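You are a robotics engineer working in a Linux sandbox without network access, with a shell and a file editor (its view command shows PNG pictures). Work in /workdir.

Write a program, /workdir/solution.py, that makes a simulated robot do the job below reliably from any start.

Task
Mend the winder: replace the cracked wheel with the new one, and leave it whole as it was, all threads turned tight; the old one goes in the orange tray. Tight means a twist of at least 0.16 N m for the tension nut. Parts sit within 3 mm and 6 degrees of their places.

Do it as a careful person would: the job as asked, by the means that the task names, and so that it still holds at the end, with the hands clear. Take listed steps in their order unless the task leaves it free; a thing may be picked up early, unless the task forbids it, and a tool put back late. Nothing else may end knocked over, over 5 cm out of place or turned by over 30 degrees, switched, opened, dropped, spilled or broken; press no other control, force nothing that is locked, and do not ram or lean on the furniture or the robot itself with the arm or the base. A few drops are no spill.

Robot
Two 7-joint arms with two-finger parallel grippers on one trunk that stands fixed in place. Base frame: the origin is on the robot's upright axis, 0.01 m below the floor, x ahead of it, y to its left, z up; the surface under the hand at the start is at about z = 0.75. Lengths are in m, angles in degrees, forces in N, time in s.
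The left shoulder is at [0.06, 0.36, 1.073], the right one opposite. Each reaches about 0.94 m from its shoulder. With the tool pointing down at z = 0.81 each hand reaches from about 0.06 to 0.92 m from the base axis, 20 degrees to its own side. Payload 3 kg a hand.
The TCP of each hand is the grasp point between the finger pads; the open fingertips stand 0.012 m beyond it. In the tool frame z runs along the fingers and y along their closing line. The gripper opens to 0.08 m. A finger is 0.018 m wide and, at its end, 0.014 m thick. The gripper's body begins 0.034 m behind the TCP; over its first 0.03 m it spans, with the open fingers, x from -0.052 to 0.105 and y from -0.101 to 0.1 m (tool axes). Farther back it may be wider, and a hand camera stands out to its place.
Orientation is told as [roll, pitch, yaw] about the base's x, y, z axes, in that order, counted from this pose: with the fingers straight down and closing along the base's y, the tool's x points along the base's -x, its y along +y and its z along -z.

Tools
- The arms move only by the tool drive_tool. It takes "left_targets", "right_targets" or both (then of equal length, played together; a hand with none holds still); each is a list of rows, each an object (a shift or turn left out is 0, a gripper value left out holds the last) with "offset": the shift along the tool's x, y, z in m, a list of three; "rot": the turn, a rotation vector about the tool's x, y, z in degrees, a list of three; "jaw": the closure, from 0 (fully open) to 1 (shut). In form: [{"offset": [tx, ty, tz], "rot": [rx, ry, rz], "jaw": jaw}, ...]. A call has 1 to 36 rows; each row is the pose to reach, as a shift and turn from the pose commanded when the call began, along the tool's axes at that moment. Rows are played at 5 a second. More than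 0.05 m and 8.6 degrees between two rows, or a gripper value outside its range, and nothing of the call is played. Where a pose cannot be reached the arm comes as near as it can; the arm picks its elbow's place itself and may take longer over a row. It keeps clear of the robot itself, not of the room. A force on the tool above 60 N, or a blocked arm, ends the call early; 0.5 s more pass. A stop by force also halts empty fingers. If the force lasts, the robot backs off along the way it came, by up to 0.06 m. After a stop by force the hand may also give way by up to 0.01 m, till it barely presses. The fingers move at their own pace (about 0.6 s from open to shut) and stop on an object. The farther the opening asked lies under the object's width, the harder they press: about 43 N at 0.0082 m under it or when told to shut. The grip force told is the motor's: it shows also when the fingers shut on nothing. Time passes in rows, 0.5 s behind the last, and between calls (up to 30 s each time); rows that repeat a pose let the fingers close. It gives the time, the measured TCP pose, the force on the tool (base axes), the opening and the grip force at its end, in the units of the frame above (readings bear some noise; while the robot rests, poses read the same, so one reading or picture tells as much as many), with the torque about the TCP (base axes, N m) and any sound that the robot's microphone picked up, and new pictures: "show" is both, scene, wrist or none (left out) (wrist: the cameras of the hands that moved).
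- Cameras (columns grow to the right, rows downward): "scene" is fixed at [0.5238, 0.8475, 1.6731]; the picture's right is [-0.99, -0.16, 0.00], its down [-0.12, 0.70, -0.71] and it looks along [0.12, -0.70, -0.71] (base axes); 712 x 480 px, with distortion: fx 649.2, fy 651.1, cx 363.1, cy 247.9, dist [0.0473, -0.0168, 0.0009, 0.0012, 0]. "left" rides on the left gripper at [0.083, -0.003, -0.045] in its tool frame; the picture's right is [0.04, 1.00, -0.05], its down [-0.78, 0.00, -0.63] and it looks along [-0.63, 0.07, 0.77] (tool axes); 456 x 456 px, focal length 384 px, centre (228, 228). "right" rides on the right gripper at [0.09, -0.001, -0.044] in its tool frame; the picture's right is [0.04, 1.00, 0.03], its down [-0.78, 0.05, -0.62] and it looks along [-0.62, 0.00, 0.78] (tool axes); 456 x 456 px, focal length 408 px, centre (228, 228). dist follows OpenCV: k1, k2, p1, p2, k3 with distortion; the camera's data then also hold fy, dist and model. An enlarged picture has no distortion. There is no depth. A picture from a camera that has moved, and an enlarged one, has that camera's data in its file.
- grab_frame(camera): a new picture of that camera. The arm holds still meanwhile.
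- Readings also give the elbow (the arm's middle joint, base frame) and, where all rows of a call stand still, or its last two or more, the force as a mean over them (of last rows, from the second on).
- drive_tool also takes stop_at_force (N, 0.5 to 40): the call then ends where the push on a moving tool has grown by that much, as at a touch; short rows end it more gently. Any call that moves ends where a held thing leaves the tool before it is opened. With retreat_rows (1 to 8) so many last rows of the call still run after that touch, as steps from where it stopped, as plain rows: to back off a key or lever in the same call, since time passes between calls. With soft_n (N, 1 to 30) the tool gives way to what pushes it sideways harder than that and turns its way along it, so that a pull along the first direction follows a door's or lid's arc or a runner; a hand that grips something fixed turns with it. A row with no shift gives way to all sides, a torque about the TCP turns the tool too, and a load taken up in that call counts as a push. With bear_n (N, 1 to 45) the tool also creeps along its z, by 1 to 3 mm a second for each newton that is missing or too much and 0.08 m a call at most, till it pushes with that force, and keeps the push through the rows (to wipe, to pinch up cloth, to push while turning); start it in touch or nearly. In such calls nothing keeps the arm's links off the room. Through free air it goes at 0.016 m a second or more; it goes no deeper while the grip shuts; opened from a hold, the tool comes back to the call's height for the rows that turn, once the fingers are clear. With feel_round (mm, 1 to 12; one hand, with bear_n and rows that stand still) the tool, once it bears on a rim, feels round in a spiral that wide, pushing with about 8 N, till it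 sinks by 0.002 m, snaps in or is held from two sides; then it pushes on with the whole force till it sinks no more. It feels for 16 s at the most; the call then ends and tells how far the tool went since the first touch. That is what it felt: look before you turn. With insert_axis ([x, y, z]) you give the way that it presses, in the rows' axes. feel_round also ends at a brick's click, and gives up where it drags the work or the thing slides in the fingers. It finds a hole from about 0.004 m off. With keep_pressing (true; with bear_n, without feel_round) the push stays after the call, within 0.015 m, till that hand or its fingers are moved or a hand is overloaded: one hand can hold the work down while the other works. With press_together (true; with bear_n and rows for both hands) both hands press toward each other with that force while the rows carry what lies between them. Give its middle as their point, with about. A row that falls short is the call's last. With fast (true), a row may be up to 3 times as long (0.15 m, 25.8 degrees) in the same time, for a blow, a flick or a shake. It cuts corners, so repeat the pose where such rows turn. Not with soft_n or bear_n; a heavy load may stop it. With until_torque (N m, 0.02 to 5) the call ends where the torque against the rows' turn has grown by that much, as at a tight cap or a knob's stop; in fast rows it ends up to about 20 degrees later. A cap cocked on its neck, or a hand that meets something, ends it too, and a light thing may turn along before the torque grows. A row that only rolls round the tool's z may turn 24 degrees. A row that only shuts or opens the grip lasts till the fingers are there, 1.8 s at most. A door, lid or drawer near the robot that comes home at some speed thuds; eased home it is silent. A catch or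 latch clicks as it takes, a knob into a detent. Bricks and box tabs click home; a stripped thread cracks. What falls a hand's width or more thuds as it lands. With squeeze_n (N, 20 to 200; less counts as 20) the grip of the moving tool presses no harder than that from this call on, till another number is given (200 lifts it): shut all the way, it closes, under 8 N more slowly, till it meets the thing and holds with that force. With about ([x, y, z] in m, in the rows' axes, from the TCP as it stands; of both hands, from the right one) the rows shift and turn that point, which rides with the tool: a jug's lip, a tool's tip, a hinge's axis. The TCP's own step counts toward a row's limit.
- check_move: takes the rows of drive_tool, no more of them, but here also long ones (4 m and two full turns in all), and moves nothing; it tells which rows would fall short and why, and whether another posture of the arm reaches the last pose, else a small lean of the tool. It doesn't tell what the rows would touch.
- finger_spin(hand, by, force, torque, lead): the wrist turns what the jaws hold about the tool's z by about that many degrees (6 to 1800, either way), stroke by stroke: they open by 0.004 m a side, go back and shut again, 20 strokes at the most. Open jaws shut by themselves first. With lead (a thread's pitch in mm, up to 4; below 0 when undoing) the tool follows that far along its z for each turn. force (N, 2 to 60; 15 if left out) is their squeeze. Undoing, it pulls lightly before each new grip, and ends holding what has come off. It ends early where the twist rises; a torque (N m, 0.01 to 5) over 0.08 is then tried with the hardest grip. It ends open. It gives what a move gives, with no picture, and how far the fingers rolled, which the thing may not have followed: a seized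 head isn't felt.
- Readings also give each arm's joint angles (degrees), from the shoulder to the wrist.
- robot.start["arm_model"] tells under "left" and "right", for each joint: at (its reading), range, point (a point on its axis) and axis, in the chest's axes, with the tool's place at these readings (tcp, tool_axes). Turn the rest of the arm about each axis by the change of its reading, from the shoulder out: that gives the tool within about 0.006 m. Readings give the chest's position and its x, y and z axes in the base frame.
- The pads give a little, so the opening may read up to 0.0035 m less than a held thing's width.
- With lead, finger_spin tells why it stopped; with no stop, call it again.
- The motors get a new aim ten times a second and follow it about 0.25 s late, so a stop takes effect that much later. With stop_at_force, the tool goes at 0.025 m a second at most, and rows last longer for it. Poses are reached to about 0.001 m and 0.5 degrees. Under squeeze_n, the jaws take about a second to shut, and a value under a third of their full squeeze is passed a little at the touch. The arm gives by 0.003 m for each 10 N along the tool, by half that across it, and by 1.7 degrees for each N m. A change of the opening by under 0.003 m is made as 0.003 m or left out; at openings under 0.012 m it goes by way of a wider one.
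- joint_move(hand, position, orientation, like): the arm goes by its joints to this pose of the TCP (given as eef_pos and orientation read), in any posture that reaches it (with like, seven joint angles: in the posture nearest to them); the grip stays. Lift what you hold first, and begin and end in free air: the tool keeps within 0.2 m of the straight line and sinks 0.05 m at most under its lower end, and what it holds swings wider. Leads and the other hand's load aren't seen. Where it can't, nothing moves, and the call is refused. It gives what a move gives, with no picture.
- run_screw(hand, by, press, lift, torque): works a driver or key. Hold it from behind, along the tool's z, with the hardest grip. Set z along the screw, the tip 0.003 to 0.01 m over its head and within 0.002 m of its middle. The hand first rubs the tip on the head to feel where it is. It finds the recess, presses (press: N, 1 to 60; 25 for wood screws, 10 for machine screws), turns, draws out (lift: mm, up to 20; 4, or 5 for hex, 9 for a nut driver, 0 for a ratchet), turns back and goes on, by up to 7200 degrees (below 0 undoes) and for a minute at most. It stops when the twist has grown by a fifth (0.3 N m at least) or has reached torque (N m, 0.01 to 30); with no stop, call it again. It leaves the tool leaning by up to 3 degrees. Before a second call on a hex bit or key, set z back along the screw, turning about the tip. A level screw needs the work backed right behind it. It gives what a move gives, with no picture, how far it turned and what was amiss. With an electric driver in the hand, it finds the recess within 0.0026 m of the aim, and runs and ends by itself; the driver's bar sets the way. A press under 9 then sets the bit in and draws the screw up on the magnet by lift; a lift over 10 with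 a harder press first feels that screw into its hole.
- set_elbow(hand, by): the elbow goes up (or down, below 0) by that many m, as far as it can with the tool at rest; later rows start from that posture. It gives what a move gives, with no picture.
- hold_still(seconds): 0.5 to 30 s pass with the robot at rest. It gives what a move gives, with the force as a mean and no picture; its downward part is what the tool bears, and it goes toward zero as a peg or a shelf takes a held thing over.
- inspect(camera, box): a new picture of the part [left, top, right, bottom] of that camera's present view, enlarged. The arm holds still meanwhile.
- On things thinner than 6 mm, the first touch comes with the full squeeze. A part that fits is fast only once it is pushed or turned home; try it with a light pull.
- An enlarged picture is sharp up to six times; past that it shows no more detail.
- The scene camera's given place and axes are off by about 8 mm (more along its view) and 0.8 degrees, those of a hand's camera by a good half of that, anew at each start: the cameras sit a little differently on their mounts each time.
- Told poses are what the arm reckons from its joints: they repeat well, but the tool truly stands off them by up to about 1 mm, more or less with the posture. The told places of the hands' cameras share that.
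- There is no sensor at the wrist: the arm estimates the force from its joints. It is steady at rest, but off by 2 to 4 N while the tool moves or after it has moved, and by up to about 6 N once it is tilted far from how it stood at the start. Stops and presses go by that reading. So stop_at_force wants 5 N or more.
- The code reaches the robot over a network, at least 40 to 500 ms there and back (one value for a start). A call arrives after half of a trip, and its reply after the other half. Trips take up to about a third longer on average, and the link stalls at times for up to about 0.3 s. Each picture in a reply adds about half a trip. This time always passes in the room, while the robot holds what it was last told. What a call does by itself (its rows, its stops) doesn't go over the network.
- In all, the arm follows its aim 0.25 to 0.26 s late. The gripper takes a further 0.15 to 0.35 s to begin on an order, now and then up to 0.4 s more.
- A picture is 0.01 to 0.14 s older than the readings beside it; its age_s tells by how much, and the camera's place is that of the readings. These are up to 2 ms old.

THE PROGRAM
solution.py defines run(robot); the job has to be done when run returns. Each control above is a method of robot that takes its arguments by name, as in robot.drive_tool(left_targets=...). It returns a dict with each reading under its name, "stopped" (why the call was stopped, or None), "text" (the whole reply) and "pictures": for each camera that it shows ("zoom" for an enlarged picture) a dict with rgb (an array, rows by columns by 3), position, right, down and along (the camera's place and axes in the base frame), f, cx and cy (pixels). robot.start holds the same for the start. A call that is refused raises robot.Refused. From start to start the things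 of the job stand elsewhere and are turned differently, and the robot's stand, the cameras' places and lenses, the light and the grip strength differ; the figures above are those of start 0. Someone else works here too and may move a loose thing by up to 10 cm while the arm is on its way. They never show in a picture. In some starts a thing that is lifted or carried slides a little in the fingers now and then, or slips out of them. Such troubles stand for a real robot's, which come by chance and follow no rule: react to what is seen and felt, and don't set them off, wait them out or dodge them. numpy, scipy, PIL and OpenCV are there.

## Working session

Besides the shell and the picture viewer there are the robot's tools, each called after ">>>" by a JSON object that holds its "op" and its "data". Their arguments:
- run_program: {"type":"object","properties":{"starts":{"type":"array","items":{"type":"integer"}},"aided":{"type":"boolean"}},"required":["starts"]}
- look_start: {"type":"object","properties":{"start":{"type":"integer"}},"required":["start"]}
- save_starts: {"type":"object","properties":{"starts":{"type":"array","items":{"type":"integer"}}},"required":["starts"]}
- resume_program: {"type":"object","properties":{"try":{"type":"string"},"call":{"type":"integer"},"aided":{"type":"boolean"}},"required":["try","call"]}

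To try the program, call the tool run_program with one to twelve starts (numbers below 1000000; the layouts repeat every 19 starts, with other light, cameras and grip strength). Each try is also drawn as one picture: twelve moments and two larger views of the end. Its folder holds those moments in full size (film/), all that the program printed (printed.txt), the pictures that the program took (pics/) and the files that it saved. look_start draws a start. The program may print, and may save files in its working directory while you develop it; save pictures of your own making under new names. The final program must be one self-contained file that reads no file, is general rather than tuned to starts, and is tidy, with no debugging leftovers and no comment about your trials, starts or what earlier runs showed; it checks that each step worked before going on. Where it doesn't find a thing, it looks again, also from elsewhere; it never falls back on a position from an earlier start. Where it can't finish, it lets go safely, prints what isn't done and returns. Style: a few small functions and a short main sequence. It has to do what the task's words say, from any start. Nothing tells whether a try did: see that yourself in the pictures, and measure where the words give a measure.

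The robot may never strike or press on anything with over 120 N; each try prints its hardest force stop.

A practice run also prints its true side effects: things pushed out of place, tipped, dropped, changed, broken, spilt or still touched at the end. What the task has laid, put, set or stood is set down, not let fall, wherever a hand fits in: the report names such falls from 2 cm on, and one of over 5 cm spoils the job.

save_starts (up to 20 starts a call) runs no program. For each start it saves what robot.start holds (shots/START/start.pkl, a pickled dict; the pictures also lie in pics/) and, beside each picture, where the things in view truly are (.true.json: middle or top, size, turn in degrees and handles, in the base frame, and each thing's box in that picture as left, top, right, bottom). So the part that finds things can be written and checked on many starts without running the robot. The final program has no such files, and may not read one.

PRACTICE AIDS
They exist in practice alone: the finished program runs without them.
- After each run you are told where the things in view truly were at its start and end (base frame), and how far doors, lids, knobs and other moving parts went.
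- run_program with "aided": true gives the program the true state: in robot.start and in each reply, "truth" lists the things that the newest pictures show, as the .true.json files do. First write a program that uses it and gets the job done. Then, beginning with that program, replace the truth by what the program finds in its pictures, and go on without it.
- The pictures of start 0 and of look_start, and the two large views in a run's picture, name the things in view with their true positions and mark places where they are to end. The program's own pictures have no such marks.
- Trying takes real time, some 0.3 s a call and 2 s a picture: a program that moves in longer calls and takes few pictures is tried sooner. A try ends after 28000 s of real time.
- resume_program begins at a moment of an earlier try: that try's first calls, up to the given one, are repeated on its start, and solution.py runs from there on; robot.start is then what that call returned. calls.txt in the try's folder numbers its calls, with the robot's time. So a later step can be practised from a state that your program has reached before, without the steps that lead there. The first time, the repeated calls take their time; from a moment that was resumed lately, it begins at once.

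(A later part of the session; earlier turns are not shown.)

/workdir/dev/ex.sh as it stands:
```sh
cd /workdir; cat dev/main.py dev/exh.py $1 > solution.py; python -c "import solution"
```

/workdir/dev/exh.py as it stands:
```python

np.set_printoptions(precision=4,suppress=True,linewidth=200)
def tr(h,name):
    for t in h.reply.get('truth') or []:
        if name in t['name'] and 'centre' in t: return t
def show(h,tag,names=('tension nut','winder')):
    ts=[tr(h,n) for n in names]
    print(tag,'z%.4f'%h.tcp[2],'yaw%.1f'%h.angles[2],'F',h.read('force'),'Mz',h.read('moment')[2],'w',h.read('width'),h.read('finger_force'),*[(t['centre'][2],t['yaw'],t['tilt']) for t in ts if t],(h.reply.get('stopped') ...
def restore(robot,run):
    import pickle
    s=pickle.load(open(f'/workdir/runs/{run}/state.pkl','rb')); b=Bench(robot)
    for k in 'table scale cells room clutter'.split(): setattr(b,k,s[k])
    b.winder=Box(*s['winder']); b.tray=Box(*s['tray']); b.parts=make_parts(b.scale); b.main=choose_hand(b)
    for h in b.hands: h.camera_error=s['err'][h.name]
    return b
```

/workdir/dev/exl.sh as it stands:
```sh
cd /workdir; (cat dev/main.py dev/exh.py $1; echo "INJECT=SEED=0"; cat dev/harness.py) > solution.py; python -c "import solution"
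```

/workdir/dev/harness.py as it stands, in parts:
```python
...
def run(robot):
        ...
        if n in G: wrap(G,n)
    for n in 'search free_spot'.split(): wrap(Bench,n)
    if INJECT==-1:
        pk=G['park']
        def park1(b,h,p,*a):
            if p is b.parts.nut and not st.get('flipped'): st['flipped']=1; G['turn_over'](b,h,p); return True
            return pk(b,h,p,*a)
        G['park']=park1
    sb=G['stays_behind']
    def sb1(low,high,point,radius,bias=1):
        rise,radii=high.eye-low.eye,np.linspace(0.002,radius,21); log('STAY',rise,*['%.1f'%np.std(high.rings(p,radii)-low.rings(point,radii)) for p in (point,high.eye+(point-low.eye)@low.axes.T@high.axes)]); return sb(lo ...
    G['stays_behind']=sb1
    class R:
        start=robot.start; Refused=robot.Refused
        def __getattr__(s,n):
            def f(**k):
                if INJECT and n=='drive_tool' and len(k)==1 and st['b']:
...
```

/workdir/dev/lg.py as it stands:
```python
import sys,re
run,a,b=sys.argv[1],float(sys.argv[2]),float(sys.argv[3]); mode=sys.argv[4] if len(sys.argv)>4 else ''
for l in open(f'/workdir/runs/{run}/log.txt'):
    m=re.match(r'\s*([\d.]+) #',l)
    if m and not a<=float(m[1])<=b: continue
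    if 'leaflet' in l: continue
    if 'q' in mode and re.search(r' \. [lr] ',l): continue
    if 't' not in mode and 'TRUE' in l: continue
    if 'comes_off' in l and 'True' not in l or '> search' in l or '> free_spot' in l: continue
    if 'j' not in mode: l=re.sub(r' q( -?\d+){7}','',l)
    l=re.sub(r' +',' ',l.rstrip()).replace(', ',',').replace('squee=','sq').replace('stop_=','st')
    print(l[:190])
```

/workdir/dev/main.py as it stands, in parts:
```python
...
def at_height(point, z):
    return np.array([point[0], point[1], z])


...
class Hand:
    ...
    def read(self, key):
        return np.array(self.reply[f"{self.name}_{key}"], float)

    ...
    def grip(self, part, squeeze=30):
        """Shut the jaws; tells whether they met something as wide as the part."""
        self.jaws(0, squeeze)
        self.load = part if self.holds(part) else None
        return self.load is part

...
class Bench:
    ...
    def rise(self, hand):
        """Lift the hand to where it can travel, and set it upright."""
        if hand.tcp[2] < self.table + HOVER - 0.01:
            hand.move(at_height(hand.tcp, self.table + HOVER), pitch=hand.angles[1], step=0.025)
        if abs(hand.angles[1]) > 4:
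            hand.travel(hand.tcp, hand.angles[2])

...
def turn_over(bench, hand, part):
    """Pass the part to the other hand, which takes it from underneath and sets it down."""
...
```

```bash
cd /workdir && cp dev/main.py solution.py; python dev/sm.py 041 | cut -c1-300; python dev/lg.py 041_start155 205 262 t | cut -c1-150
```

```text
041_start151 862.6 #442  END cpu 17 picks 23 dyaw 7.0 tq | 414.0:Slipped@slide_down 432.2:take_offX 853.1:Failed@bring The new wheel slipped and is fetched again.
Stopped: the new wheel could not be brought to its place. Not done: fit the new wheel, refit the disc, ref
041_start155 400.8 #239  END cpu 8 picks 3 dyaw 0.0 tq | 393.6:Failed@bring Stopped: the cracked wheel could not be brought to its place. Not done: put the cracked wheel in the tray, fit the new wheel, refit the disc, refit th
205.9 #129 . r 1 sq30 0.6359 -0.0257 h0.2053 [-0.1,0.1,-9.8] F [-1.6,0.8,1.9] Mz -0.19 w 0.0311 0.0
207.1 #130 . r 3 0.6653 -0.0319 h0.1448 [-0.1,-0.2,-9.7] F [-1.5,-0.7,1.6] Mz -0.06 w 0.0311 0.1
211.7 #131 . r 20 st6 0.6653 -0.0308 h0.0905 [-0.1,-0.3,-9.7] F [-0.9,-0.8,2.1] Mz 0.08 w 0.0311 0.1
213.3 #132 . r 1 sq30 0.6653 -0.0308 h0.0906 [0.3,0.3,-10.1] F [-1.4,-0.4,1.8] Mz -0.09 w 0.0168 27.2
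213.3 #132 TRUE tension spring [0.666,-0.031,0.832] -96.0 1 [0.823,0.842]
216.8 #133 . r 15 st6 0.6649 -0.0306 h0.1453 [-0.1,-0.3,-10.1] F [-1.4,0.1,0.7] Mz -0.14 w 0.0168 27.4
216.8 #133 TRUE tension spring [0.666,-0.031,0.887] -96.0 0 [0.877,0.896]
216.8 #133 < take_off right
216.8 #133 < free_spot ([ 0.772 -0.174 0.7465] (0.01435 -0.3595 0))
216.8 #133 > set_down right spring [ 0.772 -0.174 0.7465] (0.01435 -0.3595 0)
218.8 #134 . r 6 0.7724 -0.1742 h0.1448 [-0.2,-0.1,-0.1] F [-0.5,-0.7,1.8] Mz -0.04 w 0.0168 27.0
218.8 #134 TRUE tension spring [0.773,-0.174,0.887] -86.0 0 [0.877,0.896]
220.6 #135 . r 6 0.7716 -0.1735 h0.0455 [0.3,0.1,-0.6] F [-1.6,-0.5,1.9] Mz 0.06 w 0.0168 27.3
220.6 #135 TRUE tension spring [0.772,-0.174,0.787] -86.0 0 [0.778,0.797]
226.2 #136 . r 28 st6 0.7728 -0.1737 h0.0146 [-0.2,0.1,-0.6] F [-1.7,0.5,1.9] Mz -0.04 w 0.0168 27.2 TOUCH
226.2 #136 TRUE tension spring [0.773,-0.174,0.756] -86.0 0 [0.747,0.766]
227.7 #137 . r 8 st6 0.7724 -0.1735 h0.0146 [-0.2,0.1,-0.6] F [-1.8,0.4,2.1] Mz 0.04 w 0.0168 27.5 TOUCH
227.7 #137 > release right spring[ 0.772 -0.174 0.7465] 0
228.8 #138 . r 1 sq30 0.7724 -0.1735 h0.0145 [-0.2,0.1,-0.6] F [-1.9,0.4,1.9] Mz 0.04 w 0.0248 0.0
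229.9 #140 . r 2 0.7721 -0.1734 h0.0196 [0.3,0.1,-0.6] F [-1.7,-0.3,1.8] Mz -0.33 w 0.0248 0.0
229.9 #141 STAY [-0.0002 -0.0004 0.0049] 76.0 66.4
229.9 #141 < release None
229.9 #141 < set_down True
229.9 #141 < bring None
229.9 #141 > bring disc park
229.9 #141 > take_off disc
232.0 #142 . r 7 0.7713 -0.1728 h0.1451 [-0.2,-0.1,-0.6] F [-1.4,-0.2,0.6] Mz -0.14 w 0.0248 0.0
233.9 #143 . r 7 0.6350 -0.0270 h0.2050 [-0.2,0.1,-9.7] F [-0.5,0.4,2.1] Mz -0.05 w 0.0248 0.2
233.9 #144 < search ([ 0.6651 -0.0314 0.7933] -9.903 [0.0935 0.1974])
235.3 #145 . r 1 sq30 0.6354 -0.0270 h0.2048 [-0.2,0.2,-9.7] F [-0.7,0.5,2.1] Mz -0.18 w 0.0468 0.0
236.5 #146 . r 3 0.6653 -0.0309 h0.1456 [0.4,-0.2,-9.7] F [-1.7,-0.3,1.8] Mz -0.09 w 0.0468 0.1
241.7 #147 . r 23 st6 0.6650 -0.0315 h0.0800 [-0.1,-0.2,-9.7] F [-0.6,-1.2,2.8] Mz 0.16 w 0.0468 0.0
243.1 #148 . r 1 sq30 0.6649 -0.0315 h0.0801 [-0.1,-0.2,-9.7] F [-0.6,-1.2,2.9] Mz 0.16 w 0.0328 27.5
247.2 #149 . r 18 st6 0.6654 -0.0317 h0.1445 [-0.2,0.2,-9.7] F [-1.0,-0.2,1.0] Mz 0.0 w 0.0328 27.2
247.2 #149 TRUE pressure disc [0.666,-0.032,0.883] -96.0 0 [0.879,0.887]
247.2 #149 < take_off right
247.2 #149 < free_spot ([ 0.692 -0.214 0.7465] (0.015 73.01 0))
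247.2 #149 > set_down right disc [ 0.692 -0.214 0.7465] (0.015 73.01 0)
250.2 #150 . r 12 0.6912 -0.2139 h0.1447 [0.0,-0.2,72.5] F [-0.3,0.4,0.9] Mz -0.02 w 0.0328 27.4
250.2 #150 TRUE pressure disc [0.691,-0.214,0.883] -14.0 0 [0.879,0.887]
252.2 #151 . r 7 0.6917 -0.2135 h0.0442 [0.1,-0.1,73.5] F [-1.5,-0.5,1.2] Mz -0.05 w 0.0328 28.0
252.2 #151 TRUE pressure disc [0.692,-0.214,0.782] -13.0 0 [0.778,0.787]
257.7 #152 . r 28 st6 0.6927 -0.2144 h0.0130 [0.1,-0.1,73.5] F [-1.0,-0.6,2.2] Mz 0.05 w 0.0328 27.3 TOUCH
257.7 #152 TRUE pressure disc [0.693,-0.215,0.751] -13.0 0 [0.747,0.755]
259.0 #153 . r 8 st6 0.6927 -0.2145 h0.0130 [0.0,-0.2,73.5] F [-0.6,-0.5,3.0] Mz 0.05 w 0.0328 27.6 TOUCH
259.0 #153 > release right disc[ 0.692 -0.214 0.7465] 0
260.5 #154 . r 1 sq30 0.6927 -0.2143 h0.0130 [-0.1,0.3,73.5] F [-0.5,-0.3,2.3] Mz 0.13 w 0.0418 0.0
261.6 #156 . r 2 0.6925 -0.2143 h0.0179 [0.0,-0.1,73.5] F [-0.8,-0.6,1.7] Mz -0.09 w 0.0418 0.1
261.6 #157 STAY [ 0.0001 -0.0006 0.0043] 15.1 30.9
261.6 #157 < release None
261.6 #157 < set_down True
261.6 #157 < bring None
261.6 #157 > bring wheel lay_in_tray
261.6 #157 > take_off wheel
```

```bash
cd /workdir && python dev/lg.py 041_start155 277 292 | cut -c1-140; grep "< nearest_s" runs/041_start155/log.txt | cut -c1-110; echo; python dev/lg.py 041_start151 385 416 t | cut -c1-190
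```

```text
281.1 #165 . r 20 st6 0.6651 -0.0323 h0.1457 [0.1,0.0,-9.9] F [-1.1,0.0,1.6] Mz -0.26 w 0.0391 27.5
281.1 #165 < take_off right
283.2 #166 . r 8 0.6275 0.1491 h0.1793 [-0.3,-0.3,41.5] F [-2.1,0.8,1.8] Mz -0.05 w 0.0391 27.8
283.2 #167 < search ([0.6568 0.1787 0.7505] 84.81 [0.1127 0.088 ])
283.2 #167 > park right wheel right
283.2 #167 < free_spot ([ 0.764 -0.246 0.7465] (0.015 9.198 0))
283.2 #167 > set_down right wheel [ 0.764 -0.246 0.7465] (0.015 9.198 0)
286.5 #168 . r 12 0.7651 -0.2463 h0.1446 [0.1,0.3,9.6] F [-1.3,-0.3,2.1] Mz -0.03 w 0.0391 27.2
288.3 #169 . r 6 0.7645 -0.2459 h0.0492 [0.0,-0.1,9.1] F [-0.7,0.3,0.2] Mz -0.1 w 0.0391 27.2
 28.3 #26   < nearest_sighting ([ 0.6678 -0.0348  0.7913] -10.25 [0.0941 0.1987])
 28.3 #26   < nearest_sighting ([0.6573 0.175  0.749 ] 84.29 [0.1169 0.0871])
 28.3 #26   < nearest_sighting ([ 0.6039 -0.2312  0.7586] 0.01988 0.9747 light 1)
 67.0 #46   < nearest_sighting ([0.6567 0.1752 0.7505] 84.29 [0.1166 0.0867])
 67.0 #46   < nearest_sighting ([ 0.6035 -0.2311  0.76  ] 0.01982 0.9739 light 1)

386.6 #182 . r 8 st6 0.5902 0.1142 h0.0227 [0.0,0.4,-3.2] F [0.5,1.6,0.8] Mz -0.09 w 0.0378 27.9 TOUCH
386.6 #182 TRUE cracked wheel [0.59,0.114,0.759] -88.0 0 [0.753,0.766]
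386.6 #182 TRUE orange tray [0.587,0.112,0.762] -98.0 0 [0.749,0.774]
386.6 #182 > release right wheel[0.5897 0.1143 0.7528] 0
388.4 #183 . r 1 sq30 0.5902 0.1141 h0.0227 [0.0,0.4,-3.2] F [0.4,1.4,0.8] Mz -0.08 w 0.0467 0.0
390.5 #185 . r 2 0.5895 0.1146 h0.0277 [-0.1,-0.1,-3.2] F [0.7,0.2,-0.6] Mz -0.2 w 0.0467 0.0
390.5 #186 STAY [-0.0011 0.0003 0.004 ] 14.7 51.9
390.5 #186 < release None
390.5 #186 < set_down True
393.4 #187 . r 6 0.5893 0.1141 h0.1450 [-0.1,-0.1,-3.2] F [0.2,1.4,-1.1] Mz -0.07 w 0.0467 0.1
393.4 #188 < bring None
393.4 #188 > bring wheel[ 0.4511 -0.0534 0.7488] fit
393.4 #188 > pick_up wheel[ 0.4511 -0.0534 0.7488] right
396.5 #189 . r 7 0.4509 -0.0531 h0.1444 [-0.3,-0.1,22.8] F [1.2,1.3,-0.4] Mz -0.02 w 0.0467 0.1
398.2 #190 . r 1 sq30 0.4509 -0.0530 h0.1444 [-0.3,0.0,22.8] F [1.2,1.3,-0.6] Mz -0.04 w 0.0506 0.0
398.2 #191 < search ([ 0.4579 -0.0521 0.762 ] 0.01945 0.9809 light 1)
400.4 #192 . r 2 0.4575 -0.0521 h0.1455 [0.4,-0.1,23.3] F [0.3,0.8,0.0] Mz -0.04 w 0.0506 0.0
402.4 #193 . r 5 0.4582 -0.0519 h0.0730 [-0.1,0.0,22.8] F [-0.6,2.2,0.7] Mz 0.1 w 0.0506 0.0
408.1 #195 . r 20 st6 0.4579 -0.0517 h0.0187 [-0.1,0.0,22.8] F [-0.6,0.9,-0.3] Mz 0.01 w 0.0506 0.1
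409.8 #196 . r 1 sq30 0.4578 -0.0517 h0.0188 [-0.1,0.0,22.8] F [-0.2,1.1,-0.3] Mz 0.02 w 0.0368 26.8
412.1 #197 . r 7 0.4573 -0.0523 h0.1452 [-0.1,0.0,22.8] F [-1.0,1.3,0.2] Mz 0.08 w 0.0368 27.0
412.1 #197 TRUE new wheel [0.457,-0.052,0.882] 40.0 0 [0.875,0.888]
412.1 #197 < pick_up right
412.1 #197 > slide_down right wheel[ 0.4579 -0.0521 0.7488]
414.0 #198 . r 4 0.5247 -0.1194 h0.2046 [0.2,0.0,10.6] F [0.6,1.7,-0.7] Mz -0.01 w 0.0301 0.0 heard: thud stopped in row 4 (right hand): the held thing left the tool; the commanded pose is n
414.0 #198 TRUE new wheel [0.453,-0.139,0.77] -161.0 132 [0.747,0.794]
414.0 #198 ! slide_down Slipped()
```

```bash
cd /workdir && python - <<'EOF'
s=open('/workdir/dev/harness.py').read()
s=s.replace("    sb=G['stays_behind']","    for n in ('MENDING','CENTRING'): G[n]=[(a,b,G[c.__name__]) for a,b,c in G[n]]\n    sb=G['stays_behind']")
open('/workdir/dev/harness.py','w').write(s)
EOF
grep "< search\|< pick_up" runs/041_start151/log.txt | tail -6 | cut -c1-120
cat > dev/e9.py <<'EOF'
def run(robot):
    b=restore(robot,'041_start155'); h=b.hands[1]; n=b.parts.nut; n.place=at_height(h.tcp,b.table)
    print([ (t['centre'],t['tilt']) for t in robot.start.get('truth',[]) if 'tension nut' in t['name']],h.tcp,h.angles,b.table)
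    h.grip(n); b.rise(h)
    try: turn_over(b,h,n)
    except Failed as e: print(e)
EOF
sh dev/exl.sh dev/e9.py
```

```text
800.2 #410    < search ([0.6986 0.0499 0.762 ] 0.018 0.8825 light 0.8935)
813.7 #416   < pick_up None
818.6 #420    < search ([0.6988 0.0493 0.762 ] 0.01782 0.8789 light 0.8935)
832.1 #426   < pick_up None
839.7 #432    < search ([0.7014 0.0498 0.762 ] 0.01817 0.8653 light 0.8889)
853.1 #438   < pick_up None
```

>>> {"op": "resume_program", "data": {"try": "040_start155", "call": 134, "aided": true}}

```text
start 155: the program crashed; ended at 256 s after 17 calls; force stops 0; side effects: the hand isn't clear of winder nut; picture: runs/042_start155/film.png
truly, at the start (base frame, m): bobbin winder middle [0.667, -0.032, 0.8], turned -96.0 degrees; new wheel middle [0.602, -0.227, 0.754], turned 111.0 degrees; pressure disc middle [0.667, -0.032, 0.818], turned -96.0 degrees; tension spring middle [0.667, -0.032, 0.832], turned -96.0 degrees; tension nut middle [0.667, -0.032, 0.85], turned -96.0 degrees; cracked wheel middle [0.667, -0.032, 0.807], turned -96.0 degrees; orange tray top [0.654, 0.175, 0.751], turned -96.0 degrees; orange tray middle [0.654, 0.175, 0.76], turned -96.0 degrees; binding nut middle [0.623, 0.404, 0.77], turned -113.0 degrees; binding strip middle [0.729, 0.36, 0.766], turned -113.0 degrees; card rest middle [0.697, 0.42, 0.755], turned -113.0 degrees; cream cotton swatch middle [0.657, 0.483, 0.764], turned -113.0 degrees; purple lining swatch middle [0.794, 0.426, 0.764], turned -113.0 degrees; leaflet middle [0.969, 0.089, 0.889], turned -102.0 degrees
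truly, at the end (base frame, m): bobbin winder middle [0.666, -0.032, 0.8], turned -96.0 degrees; new wheel middle [0.602, -0.227, 0.754], turned 111.0 degrees; pressure disc middle [0.666, -0.032, 0.818], turned -96.0 degrees; tension spring middle [0.666, -0.032, 0.832], turned -96.0 degrees; cracked wheel middle [0.666, -0.032, 0.807], turned -96.0 degrees; orange tray top [0.654, 0.175, 0.751], turned -96.0 degrees; orange tray middle [0.654, 0.175, 0.76], turned -96.0 degrees; binding strip middle [0.729, 0.36, 0.766], turned -113.0 degrees; binding nut middle [0.623, 0.404, 0.77], turned -113.0 degrees; card rest middle [0.697, 0.42, 0.755], turned -113.0 degrees; leaflet middle [0.969, 0.089, 0.889], turned -102.0 degrees; cream cotton swatch middle [0.657, 0.483, 0.764], turned -113.0 degrees; purple lining swatch middle [0.794, 0.426, 0.764], turned -113.0 degrees
[([0.501, 0.039, 0.755], 180)] [0.4989 0.0393 0.7607] [ 0.1  0.1 27.4] 0.7465
Traceback (most recent call last):
  File "solution.py", line 1249, in run
    try: _run(R())
         ~~~~^^^^^
  File "solution.py", line 1181, in run
    try: turn_over(b,h,n)
         ~~~~~~~~~^^^^^^^
  File "solution.py", line 1206, in g
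    try: r=f(*a,**k)
           ~^^^^^^^^
  File "solution.py", line 964, in turn_over
    park(bench, other, part, hand)
    ~~~~^^^^^^^^^^^^^^^^^^^^^^^^^^
  File "solution.py", line 1206, in g
    try: r=f(*a,**k)
           ~^^^^^^^^
  File "solution.py", line 913, in park
    if set_down(bench, hand, part, spot, grip):
       ~~~~~~~~^^^^^^^^^^^^^^^^^^^^^^^^^^^^^^^
  File "solution.py", line 1206, in g
    try: r=f(*a,**k)
           ~^^^^^^^^
  File "solution.py", line 901, in set_down
    hand.feel(tcp - 0.01 * UP, grip.pitch)
    ~~~~~~~~~^^^^^^^^^^^^^^^^^^^^^^^^^^^^^
  File "solution.py", line 431, in feel
    if not self.move(point, pitch=pitch, step=step, stop_at_force=6):
           ~~~~~~~~~^^^^^^^^^^^^^^^^^^^^^^^^^^^^^^^^^^^^^^^^^^^^^^^^
  File "solution.py", line 421, in move
    stopped = self.drive(rows[:36], **options)
  File "solution.py", line 393, in drive
    raise Slipped
<run_path>.Slipped
```

```bash
cd /workdir && cp dev/main.py solution.py; python dev/lg.py 042_start155 0 262 t | grep -v "TRUE [bnpco]\|TRUE tension s" | cut -c1-150
```

```text
 0.0 #0 > choose_hand
 0.0 #0 < choose_hand right
214.5 #1 . r 1 sq30 0.4989 0.0393 h0.0142 [0.1,0.1,27.4] F [-1.3,0.6,2.2] Mz 0.02 w 0.0279 27.5
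214.5 #1 TRUE tension nut [0.501,0.04,0.755] 101.0 180 [0.747,0.763]
216.5 #2 . r 7 0.4993 0.0392 h0.1453 [0.1,0.1,27.4] F [-1.4,-0.1,1.8] Mz -0.09 w 0.0279 27.0
216.5 #2 TRUE tension nut [0.501,0.04,0.886] 101.0 180 [0.878,0.894]
216.5 #2 > turn_over right nut[0.4989 0.0393 0.7465]
218.2 #3 . l 1 sq30 0.3856 0.4792 h0.3735 [0.2,0.0,-0.1] F [1.2,0.0,-1.3] Mz 0.04 w 0.0449 0.0
220.8 #4 . r 9 0.6152 -0.1648 h0.3013 [-0.3,0.0,0.1] F [-1.4,-0.6,2.3] Mz -0.18 w 0.0279 27.4
220.8 #4 TRUE tension nut [0.617,-0.165,1.042] 73.0 180 [1.034,1.05]
223.7 #5 . l 11 0.6149 0.1655 h0.3004 [0.1,0.0,-0.1] F [0.6,0.3,0.0] Mz 0.22 w 0.042 0.0
223.7 #5 TRUE tension nut [0.616,-0.165,1.042] 73.0 180 [1.034,1.05]
227.1 #6 . r 14 0.6153 -0.0066 h0.3000 [90.0,-45.0,-0.3] F [-0.5,-1.0,-0.8] Mz 0.09 w 0.0279 27.4
227.1 #6 TRUE tension nut [0.617,0.0,1.048] 180.0 90 [1.028,1.068]
230.5 #7 . l 14 0.6152 0.0675 h0.2998 [-89.7,44.9,0.4] F [-0.8,-6.2,0.1] Mz 0.22 w 0.042 0.1
230.5 #7 TRUE tension nut [0.616,0.0,1.048] 179.0 90 [1.028,1.068]
235.4 #8 . l 22 st9 0.6147 0.0051 h0.3005 [-90.4,44.9,-0.1] F [-0.4,-5.6,0.5] Mz 0.35 w 0.042 0.0
235.4 #8 TRUE tension nut [0.617,0.0,1.048] 179.0 90 [1.028,1.068]
237.0 #9 . l 1 sq30 0.6152 0.0053 h0.3009 [-90.4,44.8,-0.1] F [0.0,-5.8,0.7] Mz 0.26 w 0.0281 27.0
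237.0 #9 TRUE tension nut [0.616,0.0,1.047] 179.0 90 [1.027,1.067]
238.0 #10 . r 1 sq30 0.6148 -0.0065 h0.2995 [89.9,-45.0,-0.2] F [-0.7,-0.9,-1.0] Mz 0.03 w 0.0428 0.0
240.4 #11 . r 9 0.6159 -0.1658 h0.3001 [89.9,-45.1,0.1] F [0.1,-2.0,-0.8] Mz 0.13 w 0.0428 0.1
240.4 #11 > park left nut[0.4989 0.0393 0.7465] right
240.4 #11 < free_spot ([0.556 0.066 0.7465] (0.015 -30.66 0))
240.4 #11 > set_down left nut[0.4989 0.0393 0.7465] [0.556 0.066 0.7465] (0.015 -30.66 0)
243.8 #12 . r 14 0.6156 -0.1656 h0.2994 [0.1,0.0,0.2] F [-0.5,0.6,0.2] Mz -0.17 w 0.0428 0.0
246.7 #13 . r 11 0.3854 -0.4807 h0.3729 [0.2,0.0,0.3] F [-1.2,-0.6,1.8] Mz -0.11 w 0.0428 0.1
250.1 #14 . l 14 0.6150 0.0051 h0.3010 [0.2,0.0,-0.2] F [0.2,-0.2,-0.2] Mz 0.11 w 0.0281 26.3
250.1 #14 TRUE tension nut [0.617,0.005,1.044] -164.0 1 [1.036,1.052]
251.8 #15 . l 6 0.5552 0.0650 h0.1447 [-0.2,0.1,-31.0] F [0.8,-0.1,-0.1] Mz 0.1 w 0.0281 26.8
251.8 #15 TRUE tension nut [0.557,0.064,0.887] 166.0 0 [0.879,0.895]
253.8 #16 . l 7 0.5555 0.0663 h0.0437 [0.0,0.0,-30.5] F [0.5,0.1,0.5] Mz 0.14 w 0.0281 27.3
253.8 #16 TRUE tension nut [0.557,0.065,0.786] 166.0 0 [0.778,0.794]
256.2 #17 . l 28 st6 0.5562 0.0659 h0.0295 [0.0,0.0,-30.5] F [1.7,-0.4,0.4] Mz 0.14 w 0.0214 0.1 stopped in row 10 (left hand): the held thing left th
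256.2 #17 TRUE tension nut [0.567,0.058,0.755] 164.0 0 [0.747,0.763]
256.2 #17 ! set_down Slipped()
256.2 #17 ! park Slipped()
256.2 #17 ! turn_over Slipped()
Traceback (most recent call last):
 File "solution.py",line 1249,in run
 try: _run(R())
 ~~~~^^^^^
 File "solution.py",line 1181,in run
 try: turn_over(b,h,n)
 ~~~~~~~~~^^^^^^^
 File "solution.py",line 1206,in g
 try: r=f(*a,**k)
 ~^^^^^^^^
 File "solution.py",line 964,in turn_over
 park(bench,other,part,hand)
 ~~~~^^^^^^^^^^^^^^^^^^^^^^^^^^
 File "solution.py",line 1206,in g
 try: r=f(*a,**k)
 ~^^^^^^^^
 File "solution.py",line 913,in park
 if set_down(bench,hand,part,spot,grip):
 ~~~~~~~~^^^^^^^^^^^^^^^^^^^^^^^^^^^^^^^
 File "solution.py",line 1206,in g
 try: r=f(*a,**k)
 ~^^^^^^^^
 File "solution.py",line 901,in set_down
 hand.feel(tcp - 0.01 * UP,grip.pitch)
 ~~~~~~~~~^^^^^^^^^^^^^^^^^^^^^^^^^^^^^
 File "solution.py",line 431,in feel
 if not self.move(point,pitch=pitch,step=step,stop_at_force=6):
 ~~~~~~~~~^^^^^^^^^^^^^^^^^^^^^^^^^^^^^^^^^^^^^^^^^^^^^^^^
 File "solution.py",line 421,in move
 stopped = self.drive(rows[:36],**options)
 File "solution.py",line 393,in drive
 raise Slipped
<run_path>.Slipped
256.2 #17 END cpu 0 table 0.7465 scale 1.04 [array([0.,0.,0.]),array([ 0.0008,0.0032,-0.0024])] ([ 0.665 -0.0314 0.7933] -9.945 [0.0937 0.1977])
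```

```bash
cd /workdir && cat > dev/e10.py <<'EOF'
def run(robot):
    r=robot.start
    for h in ('left','right'): print(h,*[r[h+'_'+k] for k in ('eef_pos','orientation','force','width','finger_force')])
    for c in ('left','right'):
        print([(t['centre'],t['yaw'],t['tilt']) for t in robot.grab_frame(camera=c)['truth'] if 'tension nut' in t['name']])
EOF
sh dev/ex.sh dev/e10.py
```

```text
(no output)
```

>>> {"op": "resume_program", "data": {"try": "040_start155", "call": 143, "aided": true}}

```text
start 155: the program ran to its end; ended at 238 s after 2 calls; force stops 0; side effects: winder nut is still touched; picture: runs/043_start155/film.png
truly, at the start (base frame, m): bobbin winder middle [0.667, -0.032, 0.8], turned -96.0 degrees; new wheel middle [0.602, -0.227, 0.754], turned 111.0 degrees; pressure disc middle [0.667, -0.032, 0.818], turned -96.0 degrees; tension spring middle [0.667, -0.032, 0.832], turned -96.0 degrees; tension nut middle [0.667, -0.032, 0.85], turned -96.0 degrees; cracked wheel middle [0.667, -0.032, 0.807], turned -96.0 degrees; orange tray top [0.654, 0.175, 0.751], turned -96.0 degrees; orange tray middle [0.654, 0.175, 0.76], turned -96.0 degrees; binding nut middle [0.623, 0.404, 0.77], turned -113.0 degrees; binding strip middle [0.729, 0.36, 0.766], turned -113.0 degrees; card rest middle [0.697, 0.42, 0.755], turned -113.0 degrees; cream cotton swatch middle [0.657, 0.483, 0.764], turned -113.0 degrees; purple lining swatch middle [0.794, 0.426, 0.764], turned -113.0 degrees; leaflet middle [0.969, 0.089, 0.889], turned -102.0 degrees
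truly, at the end (base frame, m): bobbin winder middle [0.666, -0.032, 0.8], turned -96.0 degrees; new wheel middle [0.602, -0.227, 0.754], turned 111.0 degrees; pressure disc middle [0.666, -0.032, 0.818], turned -96.0 degrees; tension nut middle [0.617, 0.001, 1.047], turned 180.0 degrees; cracked wheel middle [0.666, -0.032, 0.807], turned -96.0 degrees; orange tray middle [0.654, 0.175, 0.76], turned -96.0 degrees; leaflet middle [0.969, 0.089, 0.889], turned -102.0 degrees
left [0.6169, 0.0045, 1.0466] [-89.5, 44.8, 0.3] [0.2, -5.2, 0.4] 0.0283 26.8
right [0.6159, -0.0052, 1.0458] [89.8, -44.8, 0.4] [-1.5, -0.6, -3.1] 0.0279 27.1
[([0.617, 0.001, 1.047], 180.0, 90)]
[([0.617, 0.001, 1.047], 180.0, 90)]
```

>>> {"op": "resume_program", "data": {"try": "040_start155", "call": 152, "aided": true}}

```text
start 155: the program ran to its end; ended at 262 s after 2 calls; force stops 0; side effects: winder nut is still touched; picture: runs/044_start155/film.png
truly, at the start (base frame, m): bobbin winder middle [0.667, -0.032, 0.8], turned -96.0 degrees; new wheel middle [0.602, -0.227, 0.754], turned 111.0 degrees; pressure disc middle [0.667, -0.032, 0.818], turned -96.0 degrees; tension spring middle [0.667, -0.032, 0.832], turned -96.0 degrees; tension nut middle [0.667, -0.032, 0.85], turned -96.0 degrees; cracked wheel middle [0.667, -0.032, 0.807], turned -96.0 degrees; orange tray top [0.654, 0.175, 0.751], turned -96.0 degrees; orange tray middle [0.654, 0.175, 0.76], turned -96.0 degrees; binding nut middle [0.623, 0.404, 0.77], turned -113.0 degrees; binding strip middle [0.729, 0.36, 0.766], turned -113.0 degrees; card rest middle [0.697, 0.42, 0.755], turned -113.0 degrees; cream cotton swatch middle [0.657, 0.483, 0.764], turned -113.0 degrees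; purple lining swatch middle [0.794, 0.426, 0.764], turned -113.0 degrees; leaflet middle [0.969, 0.089, 0.889], turned -102.0 degrees
truly, at the end (base frame, m): bobbin winder middle [0.666, -0.032, 0.8], turned -96.0 degrees; new wheel middle [0.602, -0.227, 0.754], turned 111.0 degrees; pressure disc middle [0.666, -0.032, 0.818], turned -96.0 degrees; tension spring middle [0.666, -0.032, 0.832], turned -96.0 degrees; tension nut middle [0.558, 0.065, 0.757], turned 166.0 degrees; cracked wheel middle [0.666, -0.032, 0.807], turned -96.0 degrees; orange tray top [0.654, 0.175, 0.751], turned -96.0 degrees; orange tray middle [0.654, 0.175, 0.76], turned -96.0 degrees; binding strip middle [0.729, 0.36, 0.766], turned -113.0 degrees; binding nut middle [0.623, 0.404, 0.77], turned -113.0 degrees; card rest middle [0.697, 0.42, 0.755], turned -113.0 degrees; leaflet middle [0.969, 0.089, 0.889], turned -102.0 degrees; cream cotton swatch middle [0.657, 0.483, 0.764], turned -113.0 degrees; purple lining swatch middle [0.794, 0.426, 0.764], turned -113.0 degrees
left [0.5568, 0.0661, 0.7586] [0.0, -0.2, -30.7] [0.4, 0.7, 0.1] 0.0283 26.6
right [0.3856, -0.4804, 1.1207] [0.0, 0.2, 0.0] [-0.7, -0.9, 0.5] 0.0428 0.1
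[([0.558, 0.065, 0.757], 166.0, 1)]
[([0.558, 0.065, 0.757], 166.0, 1)]
```

```bash
cd /workdir && cp dev/main.py solution.py
```

```text
(no output)
```

```bash
cd /workdir && cmp solution.py dev/main.py && wc -l solution.py && ls && ls dev && cat dev/ex.sh dev/mk.sh
```

```text
1161 solution.py
dev
pics
runs
shots
solution.py
start0
aided1.py
aim.py
aim2.py
collect.py
data.py
e1.py
e10.py
e2.py
e3.py
e4.py
e4r.py
e5.py
e6.py
e7.py
e8.py
e9.py
ed.py
ex.sh
exh.py
exl.sh
fz.py
harness.py
inj.py
last.py
lg.py
lg.sh
lib0.py
m.png
m1.png
m2.png
m3.png
main.py
main_022.py
main_025.py
main_033.py
main_036.py
main_038.py
main_040.py
mk.sh
mont.py
nuts.py
off.py
pics.py
pv.py
reach.py
sm.py
sp.py
sum.py
t1.py
t10.py
t11.py
t12.py
t13.py
t14.py
t15.py
t16.py
t17.py
t18.py
t19.py
t2.py
t3.py
t4.py
t5.py
t6.py
t7.py
t8.py
t9.py
th.py
tq.py
vis.py
cd /workdir; cat dev/main.py dev/exh.py $1 > solution.py; python -c "import solution"
cd /workdir; (cat dev/main.py; echo "INJECT=${1:-0}; SEED=${2:-0}"; cat dev/harness.py) > solution.py; python -c "import solution"
```

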